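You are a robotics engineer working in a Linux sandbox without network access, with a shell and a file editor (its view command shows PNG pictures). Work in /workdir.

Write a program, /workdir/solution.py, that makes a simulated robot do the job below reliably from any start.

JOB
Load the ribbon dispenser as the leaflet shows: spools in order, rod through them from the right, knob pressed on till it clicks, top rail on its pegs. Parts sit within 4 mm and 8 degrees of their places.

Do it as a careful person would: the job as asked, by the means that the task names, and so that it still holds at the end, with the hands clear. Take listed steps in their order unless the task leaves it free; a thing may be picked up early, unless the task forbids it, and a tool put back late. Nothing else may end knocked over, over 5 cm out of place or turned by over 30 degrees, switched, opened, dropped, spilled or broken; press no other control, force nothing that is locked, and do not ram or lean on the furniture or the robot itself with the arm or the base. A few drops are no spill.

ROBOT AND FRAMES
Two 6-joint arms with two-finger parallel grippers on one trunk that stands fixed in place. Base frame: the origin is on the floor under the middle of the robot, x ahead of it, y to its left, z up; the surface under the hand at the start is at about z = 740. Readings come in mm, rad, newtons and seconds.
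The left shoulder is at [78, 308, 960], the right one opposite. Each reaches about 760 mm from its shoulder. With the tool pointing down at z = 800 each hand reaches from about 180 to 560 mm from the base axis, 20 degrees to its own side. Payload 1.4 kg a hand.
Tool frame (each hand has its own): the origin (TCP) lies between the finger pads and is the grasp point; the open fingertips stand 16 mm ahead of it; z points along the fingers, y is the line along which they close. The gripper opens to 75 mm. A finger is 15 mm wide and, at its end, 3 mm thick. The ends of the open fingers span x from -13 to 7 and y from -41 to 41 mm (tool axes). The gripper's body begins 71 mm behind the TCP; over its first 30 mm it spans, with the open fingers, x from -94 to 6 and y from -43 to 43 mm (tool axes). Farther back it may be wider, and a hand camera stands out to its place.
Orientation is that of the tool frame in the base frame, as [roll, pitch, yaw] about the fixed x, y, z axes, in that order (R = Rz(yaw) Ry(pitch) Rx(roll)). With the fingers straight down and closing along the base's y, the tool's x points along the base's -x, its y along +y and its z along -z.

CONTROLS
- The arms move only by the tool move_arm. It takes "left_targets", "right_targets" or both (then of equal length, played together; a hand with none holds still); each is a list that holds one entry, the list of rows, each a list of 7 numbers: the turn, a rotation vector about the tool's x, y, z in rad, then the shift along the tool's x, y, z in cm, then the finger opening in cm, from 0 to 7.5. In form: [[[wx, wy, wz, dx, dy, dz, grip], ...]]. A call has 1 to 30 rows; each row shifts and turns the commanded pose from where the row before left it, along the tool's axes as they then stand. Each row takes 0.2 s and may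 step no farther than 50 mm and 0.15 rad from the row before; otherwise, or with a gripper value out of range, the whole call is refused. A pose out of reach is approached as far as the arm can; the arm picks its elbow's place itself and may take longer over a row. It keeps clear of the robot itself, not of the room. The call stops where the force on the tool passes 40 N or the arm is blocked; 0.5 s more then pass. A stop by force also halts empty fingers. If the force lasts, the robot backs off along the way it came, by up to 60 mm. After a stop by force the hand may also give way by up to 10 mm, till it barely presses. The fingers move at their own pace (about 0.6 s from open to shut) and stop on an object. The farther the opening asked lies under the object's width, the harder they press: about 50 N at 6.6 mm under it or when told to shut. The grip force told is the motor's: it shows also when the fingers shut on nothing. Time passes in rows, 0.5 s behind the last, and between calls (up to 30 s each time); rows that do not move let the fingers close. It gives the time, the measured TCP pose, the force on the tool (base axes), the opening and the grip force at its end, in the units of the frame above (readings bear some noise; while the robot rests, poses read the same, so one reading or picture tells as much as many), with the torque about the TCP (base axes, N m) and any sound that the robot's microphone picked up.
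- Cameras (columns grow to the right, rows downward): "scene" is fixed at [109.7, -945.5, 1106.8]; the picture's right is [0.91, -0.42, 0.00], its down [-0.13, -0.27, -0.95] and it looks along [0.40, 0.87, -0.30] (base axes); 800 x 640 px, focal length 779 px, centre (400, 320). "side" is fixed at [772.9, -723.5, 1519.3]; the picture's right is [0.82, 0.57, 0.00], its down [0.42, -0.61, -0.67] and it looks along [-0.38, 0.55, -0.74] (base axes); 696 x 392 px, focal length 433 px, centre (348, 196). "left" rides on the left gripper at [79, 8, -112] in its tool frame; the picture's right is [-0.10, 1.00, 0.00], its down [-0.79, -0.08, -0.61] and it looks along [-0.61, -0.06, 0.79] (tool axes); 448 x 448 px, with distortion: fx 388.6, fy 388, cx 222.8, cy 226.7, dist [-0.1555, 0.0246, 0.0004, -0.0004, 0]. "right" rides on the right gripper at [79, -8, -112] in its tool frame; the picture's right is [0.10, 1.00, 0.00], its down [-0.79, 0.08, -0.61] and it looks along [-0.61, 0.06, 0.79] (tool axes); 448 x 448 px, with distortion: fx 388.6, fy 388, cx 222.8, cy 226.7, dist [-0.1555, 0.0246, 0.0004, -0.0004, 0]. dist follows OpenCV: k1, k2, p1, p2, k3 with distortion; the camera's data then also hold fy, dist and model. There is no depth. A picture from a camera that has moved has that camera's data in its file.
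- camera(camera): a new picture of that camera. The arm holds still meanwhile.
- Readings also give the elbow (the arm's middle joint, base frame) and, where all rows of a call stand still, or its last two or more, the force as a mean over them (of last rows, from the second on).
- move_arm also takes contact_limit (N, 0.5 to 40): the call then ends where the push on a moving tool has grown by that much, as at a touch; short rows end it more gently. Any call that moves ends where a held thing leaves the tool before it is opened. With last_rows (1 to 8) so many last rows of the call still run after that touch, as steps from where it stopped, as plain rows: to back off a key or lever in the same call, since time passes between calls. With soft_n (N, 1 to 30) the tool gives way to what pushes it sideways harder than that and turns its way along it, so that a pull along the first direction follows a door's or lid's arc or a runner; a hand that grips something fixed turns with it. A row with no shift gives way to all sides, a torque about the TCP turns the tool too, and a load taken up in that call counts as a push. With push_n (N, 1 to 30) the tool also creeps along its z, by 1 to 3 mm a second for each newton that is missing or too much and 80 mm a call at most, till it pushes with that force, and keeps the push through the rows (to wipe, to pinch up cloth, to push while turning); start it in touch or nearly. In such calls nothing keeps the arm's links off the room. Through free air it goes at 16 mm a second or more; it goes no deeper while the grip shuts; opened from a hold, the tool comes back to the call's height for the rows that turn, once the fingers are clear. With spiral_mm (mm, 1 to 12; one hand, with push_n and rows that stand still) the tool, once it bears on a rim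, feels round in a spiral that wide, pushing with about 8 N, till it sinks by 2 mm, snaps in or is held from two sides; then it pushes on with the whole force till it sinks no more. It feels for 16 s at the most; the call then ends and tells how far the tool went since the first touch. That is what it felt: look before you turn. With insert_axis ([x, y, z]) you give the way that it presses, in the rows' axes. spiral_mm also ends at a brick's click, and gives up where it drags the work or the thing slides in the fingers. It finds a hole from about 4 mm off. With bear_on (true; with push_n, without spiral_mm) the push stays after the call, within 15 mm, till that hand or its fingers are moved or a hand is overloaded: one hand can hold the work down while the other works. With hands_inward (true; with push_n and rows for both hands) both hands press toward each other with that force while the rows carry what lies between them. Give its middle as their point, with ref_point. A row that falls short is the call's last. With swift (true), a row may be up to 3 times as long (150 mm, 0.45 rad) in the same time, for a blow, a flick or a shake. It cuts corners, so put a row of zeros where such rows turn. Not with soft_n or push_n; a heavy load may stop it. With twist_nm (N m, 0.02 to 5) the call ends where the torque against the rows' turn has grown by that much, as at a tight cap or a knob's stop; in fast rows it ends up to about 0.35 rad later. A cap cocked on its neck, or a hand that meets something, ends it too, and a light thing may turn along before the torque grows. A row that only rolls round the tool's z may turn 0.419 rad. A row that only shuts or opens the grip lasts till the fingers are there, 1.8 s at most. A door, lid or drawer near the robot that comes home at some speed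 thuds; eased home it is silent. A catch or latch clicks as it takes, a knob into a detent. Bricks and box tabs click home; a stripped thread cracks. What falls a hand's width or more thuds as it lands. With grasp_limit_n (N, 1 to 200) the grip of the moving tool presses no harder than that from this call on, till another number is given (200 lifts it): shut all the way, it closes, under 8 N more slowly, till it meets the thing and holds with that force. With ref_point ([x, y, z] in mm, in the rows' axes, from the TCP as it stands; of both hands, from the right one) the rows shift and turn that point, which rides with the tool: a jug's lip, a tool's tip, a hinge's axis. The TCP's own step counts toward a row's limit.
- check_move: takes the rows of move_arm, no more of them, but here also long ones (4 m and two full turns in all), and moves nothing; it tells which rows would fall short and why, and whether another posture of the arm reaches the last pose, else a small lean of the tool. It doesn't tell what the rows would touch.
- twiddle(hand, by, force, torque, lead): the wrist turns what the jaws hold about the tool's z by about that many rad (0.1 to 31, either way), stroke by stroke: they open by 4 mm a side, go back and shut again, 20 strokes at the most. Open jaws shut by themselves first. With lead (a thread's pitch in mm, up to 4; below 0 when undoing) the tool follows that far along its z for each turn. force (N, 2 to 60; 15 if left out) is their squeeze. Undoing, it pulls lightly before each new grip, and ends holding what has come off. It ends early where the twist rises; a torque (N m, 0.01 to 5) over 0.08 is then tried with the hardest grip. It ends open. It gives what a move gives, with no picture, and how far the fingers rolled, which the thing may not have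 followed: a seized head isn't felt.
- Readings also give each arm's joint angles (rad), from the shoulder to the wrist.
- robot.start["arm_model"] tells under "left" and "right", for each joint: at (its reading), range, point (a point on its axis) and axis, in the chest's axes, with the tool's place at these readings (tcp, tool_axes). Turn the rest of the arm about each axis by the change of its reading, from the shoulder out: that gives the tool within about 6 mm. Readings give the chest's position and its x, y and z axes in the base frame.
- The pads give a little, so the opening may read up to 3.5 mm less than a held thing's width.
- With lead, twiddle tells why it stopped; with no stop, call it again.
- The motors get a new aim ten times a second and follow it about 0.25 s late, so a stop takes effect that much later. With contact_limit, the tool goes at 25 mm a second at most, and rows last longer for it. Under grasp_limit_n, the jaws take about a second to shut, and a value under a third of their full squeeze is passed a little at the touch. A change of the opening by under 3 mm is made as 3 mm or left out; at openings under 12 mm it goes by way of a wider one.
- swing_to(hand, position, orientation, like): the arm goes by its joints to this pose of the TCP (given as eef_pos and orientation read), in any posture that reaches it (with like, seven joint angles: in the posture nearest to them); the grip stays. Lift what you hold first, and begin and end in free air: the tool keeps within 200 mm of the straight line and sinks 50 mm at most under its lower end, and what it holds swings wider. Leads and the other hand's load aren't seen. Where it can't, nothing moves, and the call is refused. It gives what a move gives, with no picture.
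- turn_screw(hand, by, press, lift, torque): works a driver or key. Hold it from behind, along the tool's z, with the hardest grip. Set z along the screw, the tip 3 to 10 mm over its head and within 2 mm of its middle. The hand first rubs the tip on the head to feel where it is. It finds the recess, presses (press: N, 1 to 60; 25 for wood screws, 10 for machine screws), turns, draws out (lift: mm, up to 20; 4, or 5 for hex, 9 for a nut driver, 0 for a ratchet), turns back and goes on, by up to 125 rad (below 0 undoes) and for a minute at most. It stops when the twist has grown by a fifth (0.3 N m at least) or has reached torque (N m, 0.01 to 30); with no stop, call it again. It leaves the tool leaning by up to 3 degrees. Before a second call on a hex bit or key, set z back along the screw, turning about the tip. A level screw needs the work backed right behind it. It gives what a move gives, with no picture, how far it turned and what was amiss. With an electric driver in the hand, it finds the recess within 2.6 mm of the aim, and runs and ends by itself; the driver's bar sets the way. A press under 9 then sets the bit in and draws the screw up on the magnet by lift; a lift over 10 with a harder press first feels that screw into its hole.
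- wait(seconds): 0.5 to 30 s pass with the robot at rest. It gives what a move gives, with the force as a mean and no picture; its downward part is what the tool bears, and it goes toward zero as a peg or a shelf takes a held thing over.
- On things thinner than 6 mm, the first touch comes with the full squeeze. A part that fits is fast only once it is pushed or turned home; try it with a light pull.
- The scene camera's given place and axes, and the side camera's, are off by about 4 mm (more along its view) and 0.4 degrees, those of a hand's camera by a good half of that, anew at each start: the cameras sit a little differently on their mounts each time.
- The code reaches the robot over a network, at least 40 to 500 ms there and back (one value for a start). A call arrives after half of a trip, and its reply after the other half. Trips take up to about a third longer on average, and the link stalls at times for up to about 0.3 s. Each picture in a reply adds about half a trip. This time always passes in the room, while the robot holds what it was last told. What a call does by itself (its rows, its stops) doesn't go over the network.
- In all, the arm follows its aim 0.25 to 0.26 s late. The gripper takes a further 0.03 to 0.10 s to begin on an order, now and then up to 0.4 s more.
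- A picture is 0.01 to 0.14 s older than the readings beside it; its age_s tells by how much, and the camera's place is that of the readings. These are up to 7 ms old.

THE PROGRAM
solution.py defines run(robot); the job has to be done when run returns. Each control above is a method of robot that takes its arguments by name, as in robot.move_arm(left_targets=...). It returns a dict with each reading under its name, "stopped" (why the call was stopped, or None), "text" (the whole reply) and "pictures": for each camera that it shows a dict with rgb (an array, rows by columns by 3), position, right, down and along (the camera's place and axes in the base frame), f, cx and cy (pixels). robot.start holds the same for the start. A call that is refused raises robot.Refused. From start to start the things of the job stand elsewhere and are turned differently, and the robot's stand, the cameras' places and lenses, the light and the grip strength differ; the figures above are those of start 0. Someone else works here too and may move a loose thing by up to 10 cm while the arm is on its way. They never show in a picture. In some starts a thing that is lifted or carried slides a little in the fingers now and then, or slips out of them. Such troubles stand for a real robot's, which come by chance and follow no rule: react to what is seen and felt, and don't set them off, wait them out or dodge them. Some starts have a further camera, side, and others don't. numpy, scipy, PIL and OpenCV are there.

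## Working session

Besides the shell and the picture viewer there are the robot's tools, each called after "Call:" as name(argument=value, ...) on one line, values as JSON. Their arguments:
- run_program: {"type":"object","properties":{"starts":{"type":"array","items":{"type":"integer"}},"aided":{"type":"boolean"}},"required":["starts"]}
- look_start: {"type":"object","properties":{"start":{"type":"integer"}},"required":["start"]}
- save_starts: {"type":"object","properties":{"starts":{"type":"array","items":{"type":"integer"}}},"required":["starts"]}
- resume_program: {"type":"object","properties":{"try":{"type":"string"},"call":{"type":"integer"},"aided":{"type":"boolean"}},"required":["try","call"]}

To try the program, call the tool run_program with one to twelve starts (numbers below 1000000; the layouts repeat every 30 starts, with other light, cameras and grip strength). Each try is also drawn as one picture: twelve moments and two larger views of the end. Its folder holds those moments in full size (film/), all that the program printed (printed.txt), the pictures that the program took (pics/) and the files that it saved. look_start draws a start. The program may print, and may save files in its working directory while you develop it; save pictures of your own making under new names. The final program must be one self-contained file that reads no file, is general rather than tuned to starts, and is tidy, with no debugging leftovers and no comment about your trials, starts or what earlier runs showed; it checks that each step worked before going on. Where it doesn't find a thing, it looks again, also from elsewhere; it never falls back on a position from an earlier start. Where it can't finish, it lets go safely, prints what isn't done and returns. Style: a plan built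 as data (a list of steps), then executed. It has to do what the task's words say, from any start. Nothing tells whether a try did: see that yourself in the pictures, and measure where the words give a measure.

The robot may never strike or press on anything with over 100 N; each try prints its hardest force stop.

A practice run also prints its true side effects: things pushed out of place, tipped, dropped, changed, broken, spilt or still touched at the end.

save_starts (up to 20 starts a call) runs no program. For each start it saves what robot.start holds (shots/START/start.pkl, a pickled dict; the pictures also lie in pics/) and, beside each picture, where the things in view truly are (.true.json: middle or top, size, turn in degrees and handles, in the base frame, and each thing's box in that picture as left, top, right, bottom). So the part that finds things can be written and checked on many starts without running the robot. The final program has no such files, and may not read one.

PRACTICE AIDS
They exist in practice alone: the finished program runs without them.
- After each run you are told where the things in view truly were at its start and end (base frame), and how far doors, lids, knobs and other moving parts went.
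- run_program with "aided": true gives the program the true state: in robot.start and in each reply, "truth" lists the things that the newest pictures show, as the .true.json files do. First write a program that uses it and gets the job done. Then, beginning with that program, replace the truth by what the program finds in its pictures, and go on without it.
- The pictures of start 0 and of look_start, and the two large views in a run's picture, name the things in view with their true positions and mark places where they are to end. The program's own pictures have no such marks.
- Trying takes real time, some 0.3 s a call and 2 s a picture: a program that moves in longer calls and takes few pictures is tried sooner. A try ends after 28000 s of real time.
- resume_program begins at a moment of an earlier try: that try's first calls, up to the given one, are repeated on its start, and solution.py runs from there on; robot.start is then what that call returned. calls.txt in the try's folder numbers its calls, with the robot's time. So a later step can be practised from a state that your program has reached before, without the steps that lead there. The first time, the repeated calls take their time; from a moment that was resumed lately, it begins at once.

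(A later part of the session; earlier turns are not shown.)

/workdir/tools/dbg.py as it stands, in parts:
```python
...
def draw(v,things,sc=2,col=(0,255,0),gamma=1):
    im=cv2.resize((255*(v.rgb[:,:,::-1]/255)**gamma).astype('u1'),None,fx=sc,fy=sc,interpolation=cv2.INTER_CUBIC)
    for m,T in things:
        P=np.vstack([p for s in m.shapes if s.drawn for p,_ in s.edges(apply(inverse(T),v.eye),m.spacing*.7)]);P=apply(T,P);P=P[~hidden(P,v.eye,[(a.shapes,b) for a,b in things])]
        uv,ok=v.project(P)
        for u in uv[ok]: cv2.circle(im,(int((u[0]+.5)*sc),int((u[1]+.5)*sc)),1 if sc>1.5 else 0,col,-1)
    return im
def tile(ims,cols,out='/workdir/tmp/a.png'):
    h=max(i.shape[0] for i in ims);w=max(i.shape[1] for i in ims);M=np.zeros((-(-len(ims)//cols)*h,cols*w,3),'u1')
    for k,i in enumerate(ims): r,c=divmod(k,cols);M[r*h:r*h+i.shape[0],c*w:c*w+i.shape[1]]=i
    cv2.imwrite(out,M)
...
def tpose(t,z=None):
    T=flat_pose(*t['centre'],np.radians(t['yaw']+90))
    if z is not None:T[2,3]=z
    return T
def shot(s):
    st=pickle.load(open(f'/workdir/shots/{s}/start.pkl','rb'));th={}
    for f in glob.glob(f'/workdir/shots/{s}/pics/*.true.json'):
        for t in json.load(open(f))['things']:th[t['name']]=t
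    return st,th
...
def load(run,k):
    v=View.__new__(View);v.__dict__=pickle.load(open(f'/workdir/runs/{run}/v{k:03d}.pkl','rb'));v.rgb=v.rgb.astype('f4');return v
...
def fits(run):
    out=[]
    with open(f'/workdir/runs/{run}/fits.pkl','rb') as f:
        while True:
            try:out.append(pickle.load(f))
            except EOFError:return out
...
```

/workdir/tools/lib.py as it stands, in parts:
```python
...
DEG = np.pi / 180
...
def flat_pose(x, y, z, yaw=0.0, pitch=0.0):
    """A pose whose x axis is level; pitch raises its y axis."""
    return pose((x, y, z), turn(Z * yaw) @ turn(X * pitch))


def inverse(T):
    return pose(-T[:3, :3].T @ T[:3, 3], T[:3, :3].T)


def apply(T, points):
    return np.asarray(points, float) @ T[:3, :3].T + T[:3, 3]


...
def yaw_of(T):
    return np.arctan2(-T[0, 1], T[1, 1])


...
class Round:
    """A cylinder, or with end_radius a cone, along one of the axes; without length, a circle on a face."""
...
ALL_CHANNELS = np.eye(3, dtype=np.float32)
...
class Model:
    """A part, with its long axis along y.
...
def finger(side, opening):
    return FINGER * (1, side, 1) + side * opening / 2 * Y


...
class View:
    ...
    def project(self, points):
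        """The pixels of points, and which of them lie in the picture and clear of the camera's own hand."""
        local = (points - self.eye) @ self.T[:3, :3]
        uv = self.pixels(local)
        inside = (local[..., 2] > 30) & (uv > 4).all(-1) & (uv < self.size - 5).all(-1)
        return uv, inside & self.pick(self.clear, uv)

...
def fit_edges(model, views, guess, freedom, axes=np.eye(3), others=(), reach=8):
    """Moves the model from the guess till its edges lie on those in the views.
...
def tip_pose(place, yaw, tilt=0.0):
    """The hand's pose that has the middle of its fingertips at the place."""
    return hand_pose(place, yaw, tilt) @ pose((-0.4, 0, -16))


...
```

View /workdir/tmp/a.png

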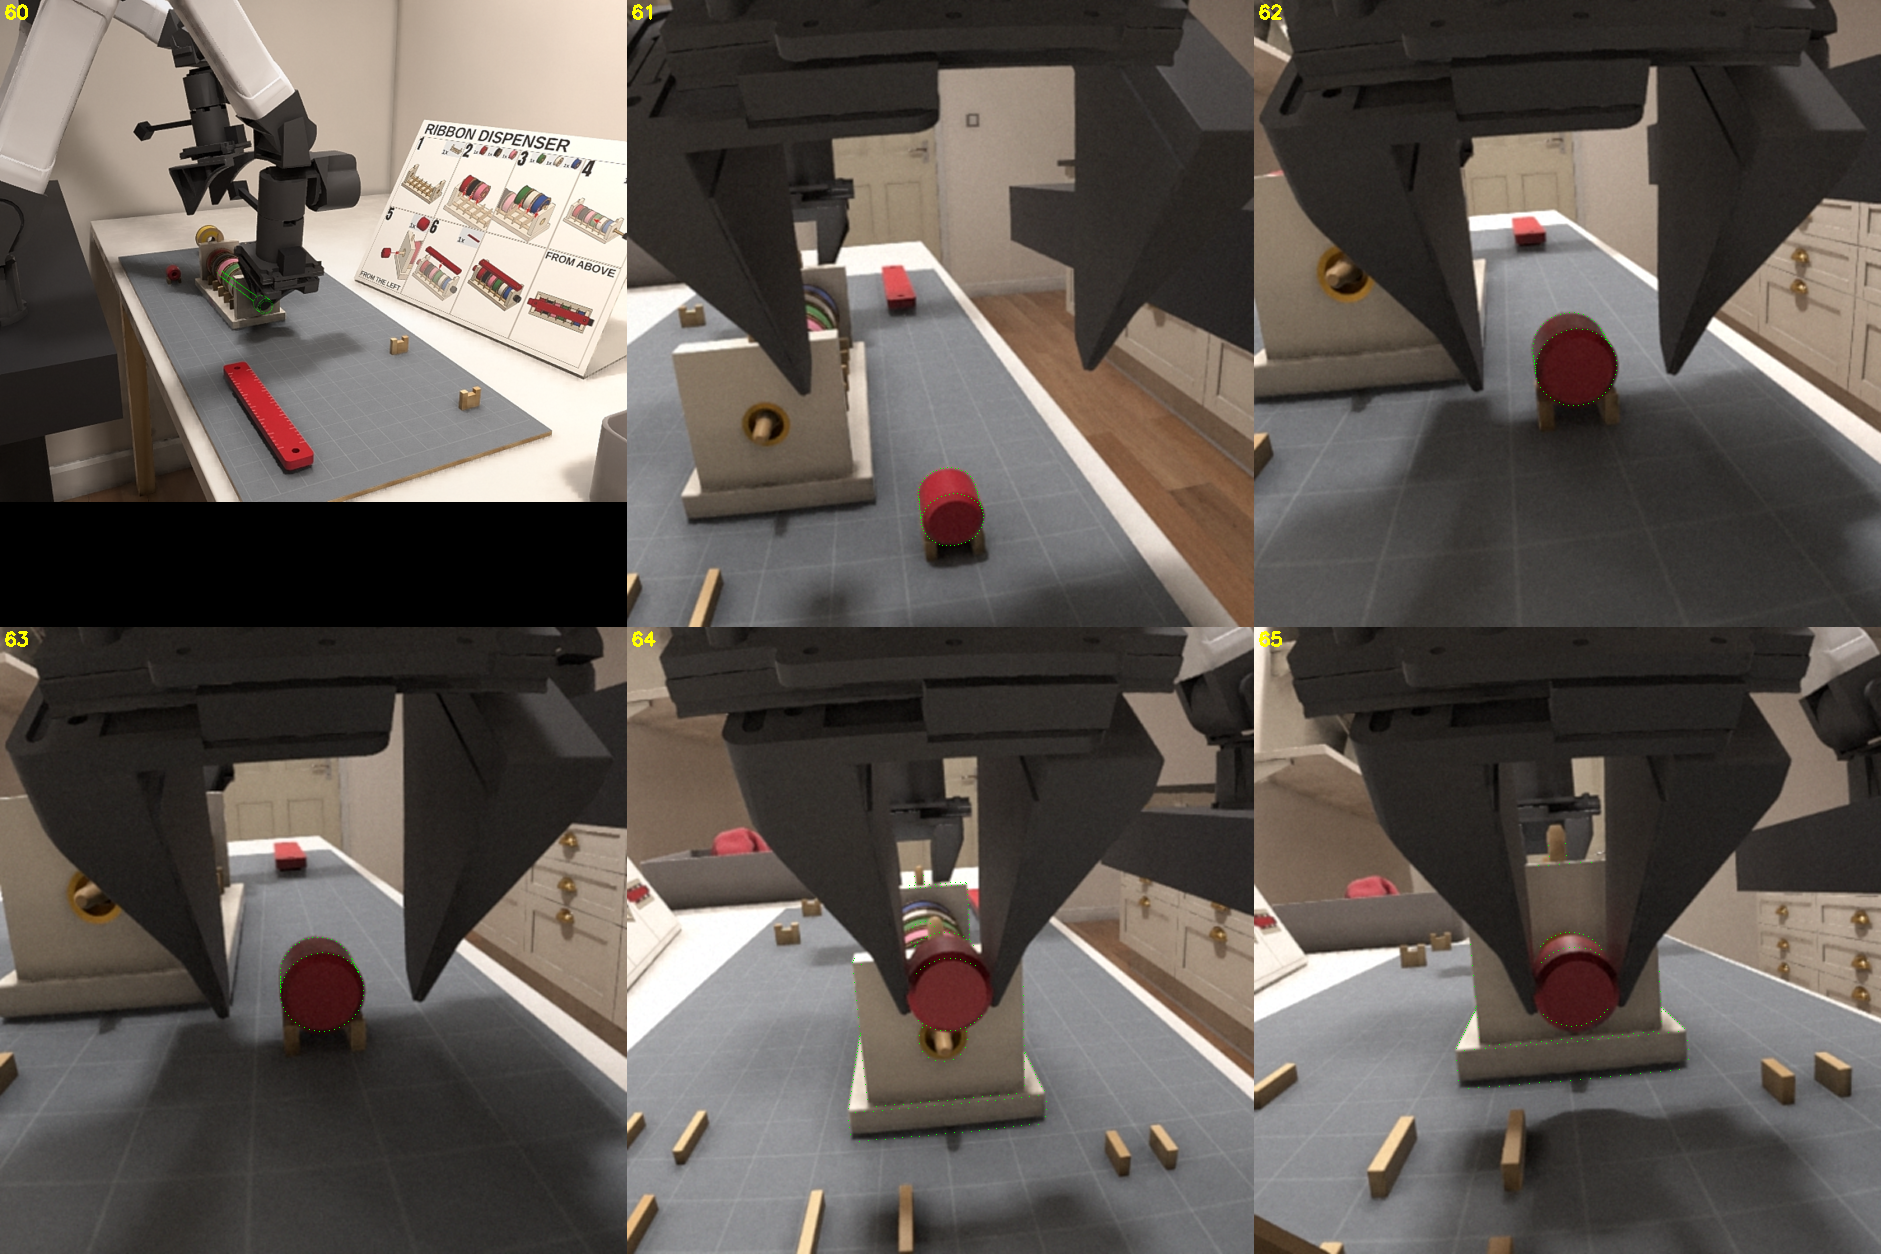

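```bash
cd /workdir/tools; cat > ../tmp/k1.py <<'E'
import sys;sys.path.insert(0,'/workdir/tools')
from dbg import *
F=fits('023_start0')
for n,vs,T,s,m in F:
    if n=='knob':print(vs,T[:3,3],yaw_of(T)/DEG,round(s,2))
ims=[]
for k in (61,62,63,64,65,75):
    v=load('023_start0',k);T=[T for n,vs,T,_,_ in F if n=='knob' and k in vs][0]
    uv=v.project(T[None,:3,3])[0][0].astype(int);c=v.rgb[uv[1]-50:uv[1]+50,uv[0]-50:uv[0]+50]
    c=(255*(c/255)**.6).astype('u1')[::-1,::-1,::-1];ims.append(cv2.resize(c,None,fx=5,fy=5,interpolation=cv2.INTER_CUBIC))
tile(ims,3)
E
python ../tmp/k1.py; ls ../runs/023_start0 | grep -v '^v[0-9]' | head -50; cat ../runs/023_start0/printed.txt
```

```text
[0, 1, 2, 3, 4, 5, 6, 7, 8] [-94.62 200.7   17.41] 176.65040793086195 0.67
[61] [-95.08 197.95  15.74] -2.201855206443934 0.69
[62] [-95.49 194.46  15.5 ] -0.40998090264222037 0.6
[63] [-95.27 194.49  15.48] -0.6068530223794595 0.52
[64] [-27.41 216.14  80.63] 0.6409766678291733 0.26
[64] [-27.39 216.14  80.65] 0.6212967624536352 0.23
[64] [-27.05 215.56  83.11] 0.5586568791901332 0.39
[64] [-27.39 215.44  80.93] 0.6733004653841959 0.23
[65] [-27.51 197.94  41.14] 1.0971149708487755 0.57
[65] [-27.54 198.01  41.11] 1.0727409402711416 0.57
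[65] [-27.61 199.03  40.35] 0.9194158779834114 0.22
[65] [-27.67 197.84  40.16] 0.9963613164037415 0.23
[66, 67, 68, 69, 70, 71, 72, 73, 74] [-95.23 200.69  20.24] -6.259446316755545 0.42
[66, 67, 68, 69, 70, 71, 72, 73, 74] [-94.66 206.79  17.55] 175.99728451564587 0.65
[66, 67, 68, 69, 70, 71, 72, 73, 74] [-93.18 226.5   36.92] -10.321134740532631 0.2
[75] [-95.44 202.95  14.98] -2.656707532982332 0.73
[81] [-95.36 201.85  14.25] -3.0716958289351917 0.73
[82] [-95.62 201.47  15.76] -2.1236033846142415 0.57
[83] [-30.81 219.39  81.45] 0.9279306987425957 0.42
[83] [-30.81 219.37  81.45] 0.9272186099159795 0.42
[83] [-30.69 219.17  80.26] 1.0984139529091377 0.16
[83] [-30.83 217.15  80.71] 1.0961569725057971 0.39
[84] [-27.74 200.65  41.33] 1.6936834254656483 0.27
[84] [-27.75 200.66  41.37] 1.6939667854637714 0.29
[84] [-27.73 201.59  41.06] 1.7617096380907156 0.21
[84] [-27.67 200.    41.64] 1.6213040677575878 0.37
[85, 86, 87, 88, 89, 90, 91, 92, 93] [-97.48 204.83  17.99] -19.494563317611615 0.21
[85, 86, 87, 88, 89, 90, 91, 92, 93] [-95.05 223.98   9.67] -83.00317780367072 0.82
[94] [-93.86 221.79   8.79] 35.25692640816287 0.78
[95] [-95.26 219.5    7.78] 173.98865130581368 0.84
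[96] [-95.24 217.49   9.36] 156.55982179465158 0.3
[97, 98, 99, 100, 101, 102, 103, 104, 105] [-95.16 223.78   9.54] 111.32939586253548 0.81
[106] [-95.26 219.56   7.81] 176.76733494200704 1.0
[107] [-95.44 218.97   9.55] 170.84593005480832 0.36
[108] [-92.05 202.38  21.52] -1.4764617426644804 0.29
[108] [-93.13 167.06   7.71] -4.718465958708283 0.81
[109] [-90.22 169.78   7.86] 39.76876920800217 0.8
[110] [-89.33 167.67   9.79] 54.469819310311095 0.16
[111, 112, 113, 114, 115, 116, 117, 118, 119] [-92.25 173.61   9.79] 103.13685094020035 0.8
[124] [-91.25 170.91   8.55] 34.415628707902876 0.78
[125] [-90.38 169.54   9.89] 21.15540862894817 0.19
c0.pkl
c0.txt
c1.pkl
c1.txt
c10.pkl
c10.txt
c2.pkl
c2.txt
c3.pkl
c3.txt
c4.pkl
c4.txt
c5.pkl
c5.txt
c6.pkl
c6.txt
c7.pkl
c7.txt
c8.pkl
c8.txt
c9.pkl
c9.txt
calls.txt
ease.txt
film
film.png
fits.pkl
log.txt
moves.txt
pics
printed.txt
solution.py
299 press the knob on: stopped in row 18 (right hand): the arm was blocked; the commanded pose is now the measured
368 press the knob on: the knob doesn't show in the hand
411 press the knob on: the knob doesn't show between the fingers
462 press the knob on: the knob doesn't show between the fingers
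518 press the knob on: the knob doesn't show between the fingers
525 Not done: press the knob on; centre the rod; put the rail on its pegs; check the whole
```

View /workdir/tmp/a.png

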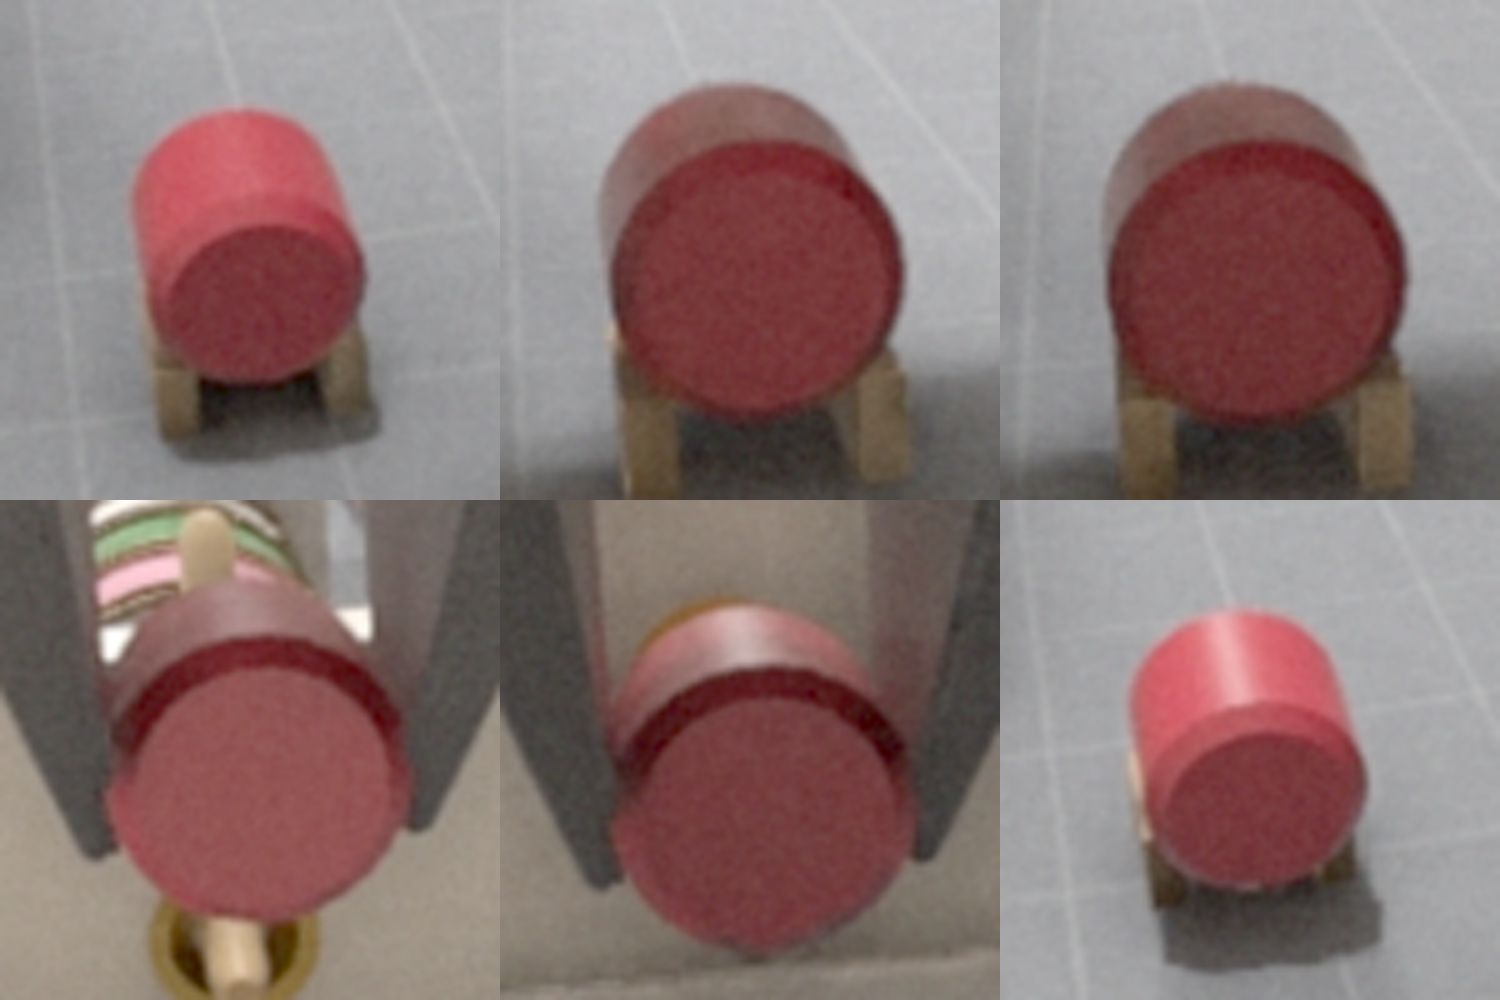

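```bash
cd /workdir/tools; cat > ../tmp/k2.py <<'E'
import sys;sys.path.insert(0,'/workdir/tools')
from dbg import *
st,th=shot(0);print({k:v for k,v in th['red knob'].items()} if 'red knob' in th else th.keys())
for s in (0,1,2,3):
    st,th=shot(s);B=tpose(th['grey project board'],746)
    k=[t for n,t in th.items() if 'knob' in n]
    if k:print(s,k[0]['centre'],k[0].get('size'),(inverse(B)@tpose(k[0]))[:3,3])
E
python ../tmp/k2.py; grep -n "knob" ../runs/023_start31/log.txt | head; grep -n "knob" ../runs/022_start0/log.txt | head -20;  grep -n "knob" ../runs/021_start0/log.txt | head -20
```

```text
dict_keys(['ribbon dispenser', 'red satin spool', 'black satin spool', 'pink satin spool', 'green satin spool', 'white satin spool', 'blue satin spool', 'spool rod', 'red top rail', 'red end knob', 'grey project board', 'yellow satin spool', 'ribbon dispenser leaflet'])
0 [309.0, 27.0, 763.0] [22.0, 22.0, 20.0] [-94. 200.  17.]
1 [286.0, 59.0, 763.0] [22.0, 22.0, 20.0] [-93.53 201.4   17.  ]
2 [270.0, 103.0, 763.0] [22.0, 22.0, 20.0] [-94.51 200.38  17.  ]
3 [383.0, 186.0, 763.0] [22.0, 22.0, 20.0] [-95.1  199.44  17.  ]
22:22/35   FIND knob [-94.6 200.8  17.6] yaw 176.85 pitch 0.01 sup 0.71 merit 0.60
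96:146/344   fit knob [ 0.1  0.1  0.  -0.   0.   2.1] sup 0.70 merit 0.60 n 280
136:201/454   fit knob [-0.4 -0.7 -0.4  0.  -0.   0.1] sup 0.65 merit 0.57 n 147
176:256/577   fit knob [ 0.5  0.9  0.5 -0.   0.  -1.3] sup 0.70 merit 0.58 n 280
213:308/702   fit knob [-0.3 -0.9 -0.8 -0.   0.   1.8] sup 0.65 merit 0.56 n 249
229:339/790 SAY Not done: load the black spool; load the pink spool; load the green spool; load the white spool; load the blue spool; push the rod through; press the knob on; centre the rod; put the rail on its pegs; check the whole
1:253/0 STEP 9 press the knob on real 0
3:256/678   fit knob [-0.3 -3.2 -1.9  0.  -0.   2.1] sup 0.72 merit 0.69 n 69
5:260/687   fit knob [-0.  -1.1  0.6  0.   0.   1.1] sup 0.76 merit 0.73 n 68
8:266/701   fit knob [-0.1 -0.2  0.7  0.1 -0.  -0.1] sup 0.50 merit 0.42 n 32
11:270/709   fit knob [ 0.   0.4  0.2 -0.6  0.  -0.1] sup 0.39 merit 0.34 n 31
1:253/0 STEP 9 press the knob on real 95
3:256/678   fit knob [-0.1 -2.3 -1.5  0.  -0.   2. ] sup 0.71 merit 0.69 n 70
5:261/691   fit knob [-0.2 -1.7 -0.   0.   0.   1.2] sup 0.64 merit 0.48 n 69
8:267/705   fit knob [-0.  -0.1 -0.3  0.3 -0.  -0.1] sup 0.73 merit 0.50 n 33
12:271/714   fit knob [-0.   0.1  0.2 -0.3  0.  -0.1] sup 0.52 merit 0.36 n 33
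```

```bash
cd /workdir/tools; cat > ../tmp/k2.py <<'E'
import sys;sys.path.insert(0,'/workdir/tools')
from dbg import *
import itertools
vs=[load('023_start0',k) for k in (0,2,4,6,61,62,63)]
def km(R,ca,cb,f,ch=ALL_CHANNELS):
    return Model('knob',[Round((0,(ca-cb)/2,0),1,20-ca-cb,R,'red'),Round((0,10,0),1,0,f,'red'),Round((0,-10,0),1,0,R-ca,'red')],'red',1.5,channels=ch)
res=[]
for R,ca,cb,f in itertools.product((10.6,11,11.4),(0.01,0.7,1.5,2.2),(1,1.5,2,2.5),(8.5,9,9.5,10)):
    m=km(R,ca,cb,f);ft=fit_edges(m,vs,flat_pose(-94.8,200.3,17,0),[3,3,1,.005,.005,.1],reach=3)
    res.append((round(ft.support,3),R,ca,cb,f,ft.T[:3,3].round(2),round(yaw_of(ft.T)/DEG,1)))
for r in sorted(res,key=lambda r:-r[0])[:12]:print(r)
_,R,ca,cb,f,p,y=max(res,key=lambda r:r[0]);m=km(R,ca,cb,f);T=flat_pose(*p,y*DEG);ims=[]
for v in vs[:1]+vs[2:]:
    im=draw(v,[(m,T)],5,gamma=.6);uv=(v.project(T[None,:3,3])[0][0]*5).astype(int).clip(250,448*5-250);ims.append(im[uv[1]-250:uv[1]+250,uv[0]-250:uv[0]+250][::-1,::-1])
tile(ims,3)
E
python ../tmp/k2.py
```

```text
(0.842, 11, 1.5, 2, 9, array([-94.97, 199.99,  16.92]), np.float64(0.0))
(0.839, 10.6, 0.01, 2.5, 9, array([-94.89, 201.3 ,  17.48]), np.float64(-0.5))
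(0.839, 11, 2.2, 1.5, 9, array([-94.96, 199.84,  17.  ]), np.float64(-0.0))
(0.838, 11, 1.5, 2.5, 9, array([-94.98, 200.15,  16.89]), np.float64(0.0))
(0.836, 11, 2.2, 2, 9, array([-94.96, 199.93,  16.97]), np.float64(0.1))
(0.835, 11, 2.2, 2.5, 9, array([-94.97, 200.  ,  16.92]), np.float64(0.2))
(0.83, 10.6, 0.7, 2, 9, array([-94.91, 200.88,  17.46]), np.float64(-0.5))
(0.83, 11, 1.5, 1.5, 9, array([-94.96, 199.92,  16.95]), np.float64(-0.1))
(0.828, 10.6, 1.5, 2, 9, array([-94.91, 200.53,  17.46]), np.float64(-0.3))
(0.821, 10.6, 0.7, 2.5, 9, array([-94.91, 200.89,  17.45]), np.float64(-0.4))
(0.82, 10.6, 1.5, 2.5, 9, array([-94.92, 200.54,  17.42]), np.float64(-0.2))
(0.818, 10.6, 0.01, 2, 9, array([-94.93, 200.95,  17.37]), np.float64(-0.5))
```

View /workdir/tmp/a.png

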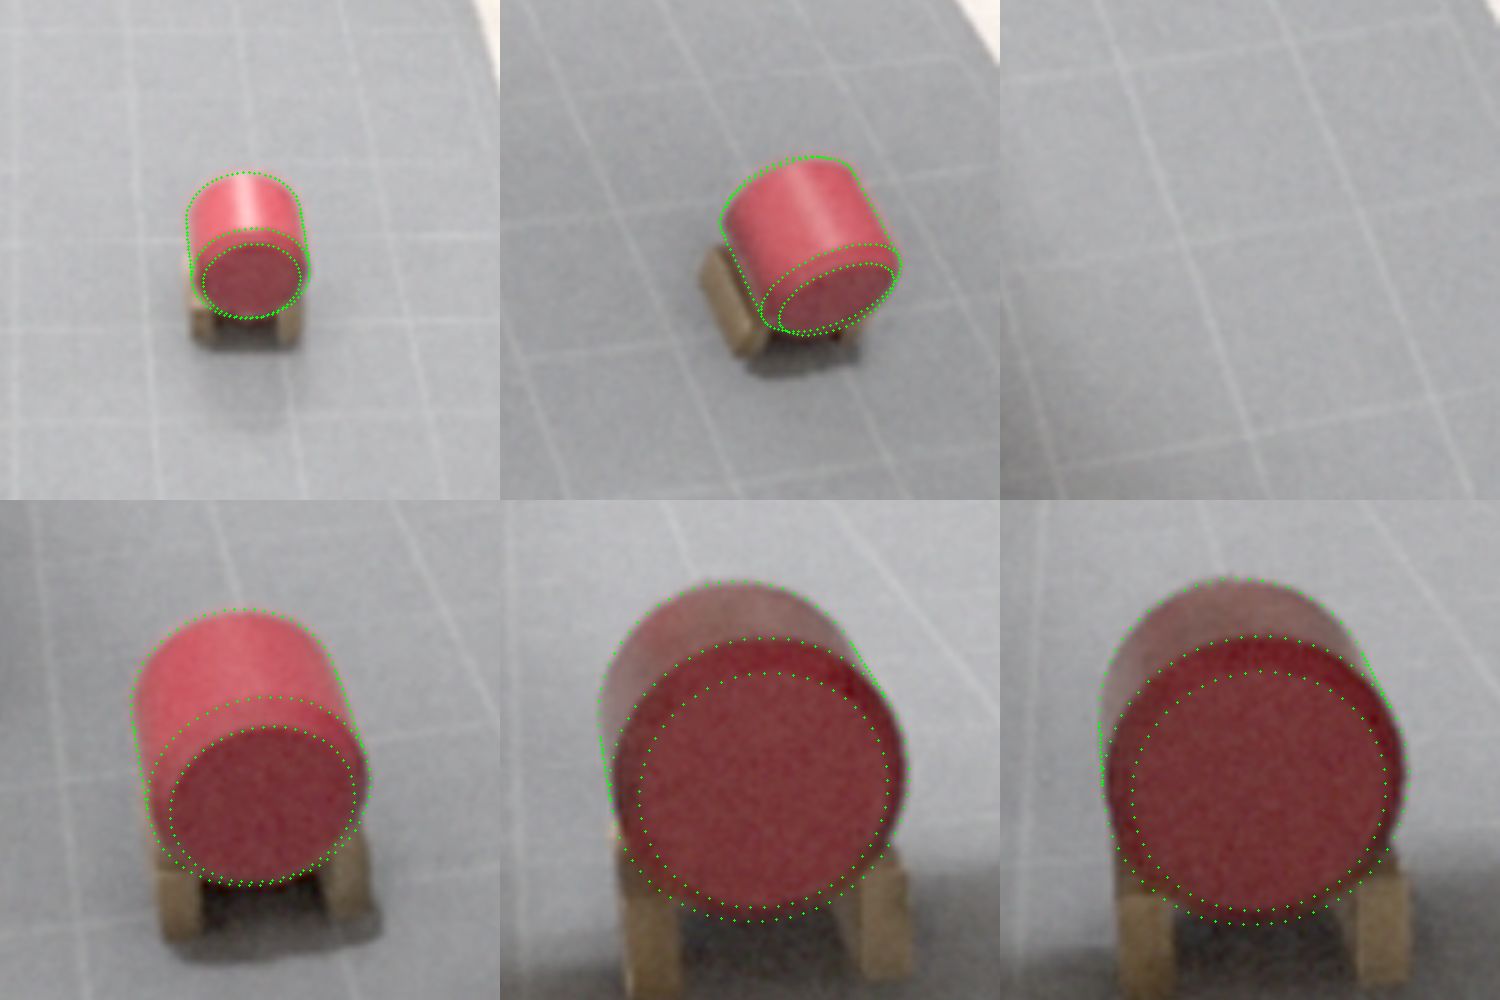

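```bash
cd /workdir/runs; grep -v "stops so far" 022_start0/log.txt | head -40 | cut -c1-170; cat 023_start0/calls.txt | sed -n 285,300p | cut -c1-150; ls 023_start0/film
```

```text
253/0 STEP 9 press the knob on real 0
256/678  look 0 left True [-0.3 -0.  -0.3 -0.1  0.1  0. ] creep 0.0 at [-94. 235.  93.] grip 74.90
256/678   fit knob [-0.3 -3.2 -1.9  0.  -0.   2.1] sup 0.72 merit 0.69 n 69
260/687  look 1 left True [ 0.4 -0.3  0.6  0.  -0.1  0. ] creep 0.2 at [-95. 207.  27.] grip 74.90
260/687   fit knob [-0.  -1.1  0.6  0.   0.   1.1] sup 0.76 merit 0.73 n 68
262/695 soft 21.30
266/701  look 2 left True [ 0.2  0.4 -0.4 -0.   0.1  0. ] creep 0.1 at [-28. 217.  77.] grip 20.80
266/701   fit knob [-0.1 -0.2  0.7  0.1 -0.  -0.1] sup 0.50 merit 0.42 n 32
266/701   fit dispenser [-0.4  0.7 -0.1 -0.1 -0.  -0. ] sup 0.82 merit 0.60 n 130
270/709  look 3 left True [ 0.  -0.3  0.4 -0.  -0.1  0.2] creep 0.2 at [-28. 208.  52.] grip 20.80
270/709   fit knob [ 0.   0.4  0.2 -0.6  0.  -0.1] sup 0.39 merit 0.34 n 31
272/721 on [-0.56 94.8  40.63] [  0.63 105.91  38.94]
273/726 press 5 [ 0.89 91.41 42.2 ] [  0.81 107.43  41.04]
273/726     left [ 0.86 -2.54  1.44 -0.55 -0.19 -0.18] [-0.9  4.7 -1. ] [ 0.05 -0.06  0.02] dq [ 0.82 -0.5  -0.92 -3.33 -2.97 -0.12] tau [ 1.21 -0.91 -1.58 -0.82 -0.55 -0
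273/726     right [ 0.22  0.1   0.03  0.09  0.12 -0.07] [-0.5 -3.7 -1.1] [-0.1  -0.03 -0.01] dq [ 0.95 -0.27 -0.06 -0.34 -4.24  0.04] tau [ 1.14 -0.42 -0.47 -0.15 -0.75  
275/727  look 4 left True [-0.4  0.9 -0.3  0.   0.2  0.1] creep 0.1 at [-28. 186.  52.] grip 20.80
276/732 press 10 [ 1.44 90.69 42.62] [  0.27 108.53  42.22]
276/732     left [ 1.63 -4.    1.96 -0.85 -0.47 -0.18] [ 0.8  8.  -0.4] [0.13 0.03 0.05] dq [ 1.8  -0.84 -1.85 -6.6  -6.3  -0.27] tau [ 2.79 -0.87 -1.74 -1.01 -1.1  -0.03
276/732     right [-0.29  1.17  0.19  0.37  0.14 -0.06] [ 0.2 -8.5 -0.3] [-0.09  0.05 -0.01] dq [ 1.98 -0.26 -0.24 -0.55 -8.33 -0.02] tau [ 2.72 -0.19 -0.22 -0.12 -1.41 -
278/734  look 5 left True [-0.5  1.1 -0.4  0.1  0.2  0.1] creep 0.0 at [-27. 186.  52.] grip 20.80
279/739 press 14 [ 1.7  90.7  42.92] [  0.59 109.82  43.33]
279/739     left [ 2.46 -4.97  2.64 -1.   -0.76 -0.51] [-1.4 11.8 -1.3] [ 0.21 -0.06  0.05] dq [ 2.62 -1.16 -2.34 -9.63 -8.9   0.12] tau [ 3.32 -1.8  -3.49 -1.92 -1.41 -0
279/739     right [ 0.    2.44  0.69  0.53  0.13 -0.07] [  2.7 -10.4  -0.2] [-0.15 -0.04 -0.07] dq [  2.7   -0.27  -0.24  -0.82 -11.67  -0.17] tau [ 3.63  0.31  0.84  0.5
281/740  look 6 left True [-0.3  1.  -0.5  0.1  0.1  0.1] creep 0.0 at [-27. 186.  52.] grip 20.80
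282/745 press 18 [ 1.95 90.   43.24] [  0.45 110.72  44.9 ]
282/745     left [ 2.68 -6.3   3.22 -1.2  -0.94 -0.5 ] [ 1.9 15.2 -1. ] [ 0.23  0.01 -0.01] dq [  3.34  -1.38  -3.03 -12.28 -11.68  -0.2 ] tau [ 5.33 -1.64 -3.22 -1.82 -2
282/745     right [ 0.04  3.32  1.42  0.76  0.13 -0.02] [  1.4 -15.7  -0.4] [-0.18 -0.01 -0.01] dq [  3.52  -0.23  -0.25  -1.15 -14.94  -0.17] tau [ 5.13 -0.05  0.11  0.1
284/747  look 7 left True [-0.3  1.3 -0.6  0.2  0.2  0.1] creep 0.1 at [-26. 185.  52.] grip 20.80
285/752   TEXT heard: snap
285/752 press 22 [ 2.37 89.96 43.54] [ -0.22 112.3   46.45]
285/752     left [ 3.18 -7.45  3.96 -1.39 -1.01 -0.62] [ 0.1 18.8 -0.9] [ 0.29 -0.02  0.09] dq [  4.17  -1.72  -3.5  -15.26 -14.12  -0.11] tau [ 6.02 -2.13 -4.54 -2.59 -2
285/752     right [-0.4   4.88  1.93  1.04  0.19  0.05] [ -0.5 -18.   -0.1] [-0.22 -0.06  0.  ] dq [  4.24  -0.2   -0.33  -1.44 -18.16  -0.26] tau [ 5.65 -0.25 -0.62 -0.3
287/753  look 8 left True [-0.5  1.1 -0.6  0.2  0.1  0.1] creep 0.0 at [-26. 185.  53.] grip 20.80
288/758 press 26 [ 3.11 89.52 43.75] [  0.18 113.29  47.09]
288/758     left [ 4.14 -8.61  4.48 -1.64 -1.32 -0.6 ] [ 0.6 22.9 -1.5] [ 0.34 -0.06  0.13] dq [  4.96  -1.96  -4.3  -17.76 -16.79  -0.33] tau [ 7.51 -2.67 -5.47 -3.07 -2
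288/758     right [-0.39  5.86  1.97  1.2   0.24 -0.06] [  0.9 -22.8  -0.3] [-0.28 -0.04 -0.11] dq [  5.01  -0.27  -0.4   -1.63 -21.49  -0.46] tau [ 7.42 -0.16 -0.26 -0.1
290/760  look 9 left True [-0.8  1.4 -0.6  0.2  0.3  0.1] creep 0.1 at [-26. 185.  53.] grip 20.80
291/765 press 30 [ 2.82 89.58 43.7 ] [ -0.56 114.38  48.5 ]
291/765     left [ 4.71 -9.89  5.12 -1.77 -1.49 -0.69] [-1.1 26.5 -1.7] [ 0.35 -0.04  0.09] dq [  5.74  -2.29  -4.77 -20.68 -19.51  -0.44] tau [ 8.1  -3.28 -6.87 -3.86 -3
291/765     right [-0.69  6.94  2.52  1.43  0.33  0.06] [  0.1 -25.6   0. ] [-0.31 -0.11 -0.08] dq [  5.8   -0.31  -0.38  -2.04 -24.75  -0.4 ] tau [ 8.19 -0.17 -0.54 -0.2
285 750.6 s move_arm
286 751.9 s wait
287 752.2 s camera
288 757.4 s move_arm
289 764.1 s move_arm
290 768.6 s move_arm
291 773.0 s move_arm
292 777.5 s move_arm
293 782.0 s move_arm
294 786.4 s move_arm
295 790.9 s move_arm
296 795.4 s move_arm
297 800.3 s move_arm
298 801.4 s swing_to
299 802.4 s swing_to
300 803.8 s wait
00_0s.png
01_42s.png
02_110s.png
03_191s.png
04_274s.png
05_389s.png
06_547s.png
07_742s.png
08_922s.png
09_1031s.png
10_1179s.png
11_1319s.png
```

```bash
cd /workdir/tools; cat > ../tmp/k3.py <<'E'
import sys;sys.path.insert(0,'/workdir/tools')
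from dbg import *
for tilt in (30,38,45,50):
    G=tip_pose((0,1.5,-2.3),-90*DEG,tilt*DEG);P=apply(G,finger(1,21));print(tilt,P[:,1:].round(1).tolist())
E
python ../tmp/k3.py; grep -h "FIND" ../runs/023_start*/log.txt | head -11;  grep -h "FIND" ../runs/023_start31/log.txt | head -30
```

```text
30 [[-22.3, 77.3], [-14.3, 53.1], [-9.7, 32.7], [-7.0, 22.5], [-5.3, 12.0], [-3.1, 0.9], [6.0, -4.8], [7.2, -4.3], [13.5, 6.7], [21.6, 20.7], [24.1, 25.1], [29.9, 35.1], [37.5, 48.3], [43.1, 58.0], [52.1, 73.6], [9.5, 92.4]]
38 [[-11.0, 79.8], [-6.4, 54.8], [-4.7, 33.9], [-3.5, 23.4], [-3.3, 12.9], [-2.6, 1.5], [5.6, -5.4], [6.8, -5.1], [14.6, 4.9], [24.6, 17.7], [27.7, 21.6], [34.8, 30.8], [44.2, 42.8], [51.1, 51.6], [62.2, 65.8], [22.6, 90.3]]
45 [[-0.9, 80.7], [0.6, 55.3], [-0.3, 34.4], [-0.3, 23.9], [-1.4, 13.3], [-2.1, 2.0], [5.2, -5.8], [6.4, -5.7], [15.4, 3.3], [26.9, 14.7], [30.4, 18.3], [38.6, 26.5], [49.4, 37.2], [57.3, 45.1], [70.0, 57.9], [33.7, 87.1]]
50 [[6.3, 80.6], [5.6, 55.2], [2.9, 34.4], [1.9, 23.9], [-0.0, 13.5], [-1.7, 2.3], [4.9, -6.1], [6.1, -6.1], [15.9, 2.1], [28.3, 12.5], [32.1, 15.7], [41.0, 23.1], [52.6, 32.9], [61.2, 40.1], [75.0, 51.7], [41.4, 83.9]]
22/41   FIND dispenser [ 30.  -23.   -0.1] yaw 176.51 pitch -0.04 sup 0.88 merit 0.68
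22/41   FIND rod [ 110.2 -239.9   19.8] yaw 0.02 pitch 0.01 sup 0.87 merit 0.76
22/41   FIND rail [-100.  -239.8   11.3] yaw -180.00 pitch 0.01 sup 0.92 merit 0.86
22/41   FIND red spool [ 95.1 279.2  28.2] yaw -0.01 pitch -0.03 sup 0.81 merit 0.58
22/41   FIND black spool [  5.1 223.2  27.8] yaw -0.13 pitch -0.06 sup 0.87 merit 0.38
22/41   FIND pink spool [ 95.3 167.2  27.3] yaw 178.69 pitch 0.04 sup 0.78 merit 0.60
22/41   FIND green spool [ 95.1 335.1  27.3] yaw 0.20 pitch -0.00 sup 0.79 merit 0.57
22/41   FIND white spool [  5.1 279.   27.6] yaw -0.02 pitch 0.01 sup 0.81 merit 0.63
22/41   FIND blue spool [ 95.2 222.8  27.3] yaw -0.08 pitch 0.02 sup 0.85 merit 0.46
22/41   FIND yellow spool [  5.1 335.2  27.8] yaw 0.02 pitch -0.00 sup 0.91 merit 0.76
22/41   FIND knob [-94.6 200.7  17.4] yaw 176.65 pitch 0.01 sup 0.67 merit 0.56
22/35   FIND dispenser [-27.9 -23.   -0. ] yaw 0.86 pitch 0.03 sup 0.86 merit 0.60
22/35   FIND rod [ 110.1 -240.    19.9] yaw -0.02 pitch -0.01 sup 0.90 merit 0.76
22/35   FIND rail [-100.  -239.9   11.4] yaw 0.02 pitch -0.02 sup 0.87 merit 0.81
22/35   FIND red spool [ 95.1 279.   27.9] yaw 179.94 pitch 0.01 sup 0.76 merit 0.54
22/35   FIND black spool [  5.  223.1  27.8] yaw 0.06 pitch -0.03 sup 0.88 merit 0.41
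22/35   FIND pink spool [ 95.1 167.1  27.6] yaw 178.85 pitch 0.02 sup 0.74 merit 0.50
22/35   FIND green spool [ 95.3 335.1  27.3] yaw 0.34 pitch 0.01 sup 0.80 merit 0.59
22/35   FIND white spool [  5.1 279.   27.8] yaw 0.05 pitch 0.01 sup 0.78 merit 0.56
22/35   FIND blue spool [ 95.2 222.8  27.3] yaw 0.01 pitch 0.04 sup 0.81 merit 0.45
22/35   FIND yellow spool [  5.  335.2  27.7] yaw 0.03 pitch -0.01 sup 0.90 merit 0.77
22/35   FIND knob [-94.6 200.8  17.6] yaw 176.85 pitch 0.01 sup 0.71 merit 0.60
170/404   FIND black spool [-114.2   80.5   26.2] yaw 2.13 pitch -5.70 sup 0.75 merit 0.53
173/409   FIND black spool [-216.7   27.4   23.4] yaw 128.51 pitch 2.16 sup 0.15 merit 0.11
201/454   FIND black spool [-111.9   90.2   26.5] yaw -1.40 pitch -0.01 sup 0.65 merit 0.33
201/454   FIND black spool [-103.5   99.1   40.1] yaw -0.19 pitch -0.44 sup 0.89 merit 0.57
225/528   FIND black spool [-6.  79.8 25.8] yaw -5.19 pitch -5.43 sup 0.80 merit 0.53
228/533   FIND black spool [-9.  14.1 12.1] yaw -149.47 pitch 87.26 sup 0.53 merit 0.15
256/577   FIND black spool [-14.6  89.   25.8] yaw 0.28 pitch -3.64 sup 0.50 merit 0.22
256/577   FIND black spool [-13.4  99.1  40.3] yaw 179.52 pitch -0.79 sup 0.87 merit 0.48
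280/658   FIND black spool [-96.8  28.   27. ] yaw 3.33 pitch -0.00 sup 0.58 merit 0.08
308/702   FIND black spool [-106.4   15.2   28.1] yaw 158.74 pitch -0.00 sup 0.57 merit 0.27
308/702   FIND black spool [-103.3   24.7   40.1] yaw -0.79 pitch 0.19 sup 0.95 merit 0.56
332/776   FIND black spool [-22.5  16.   27.7] yaw 14.14 pitch -0.01 sup 0.27 merit 0.11
```

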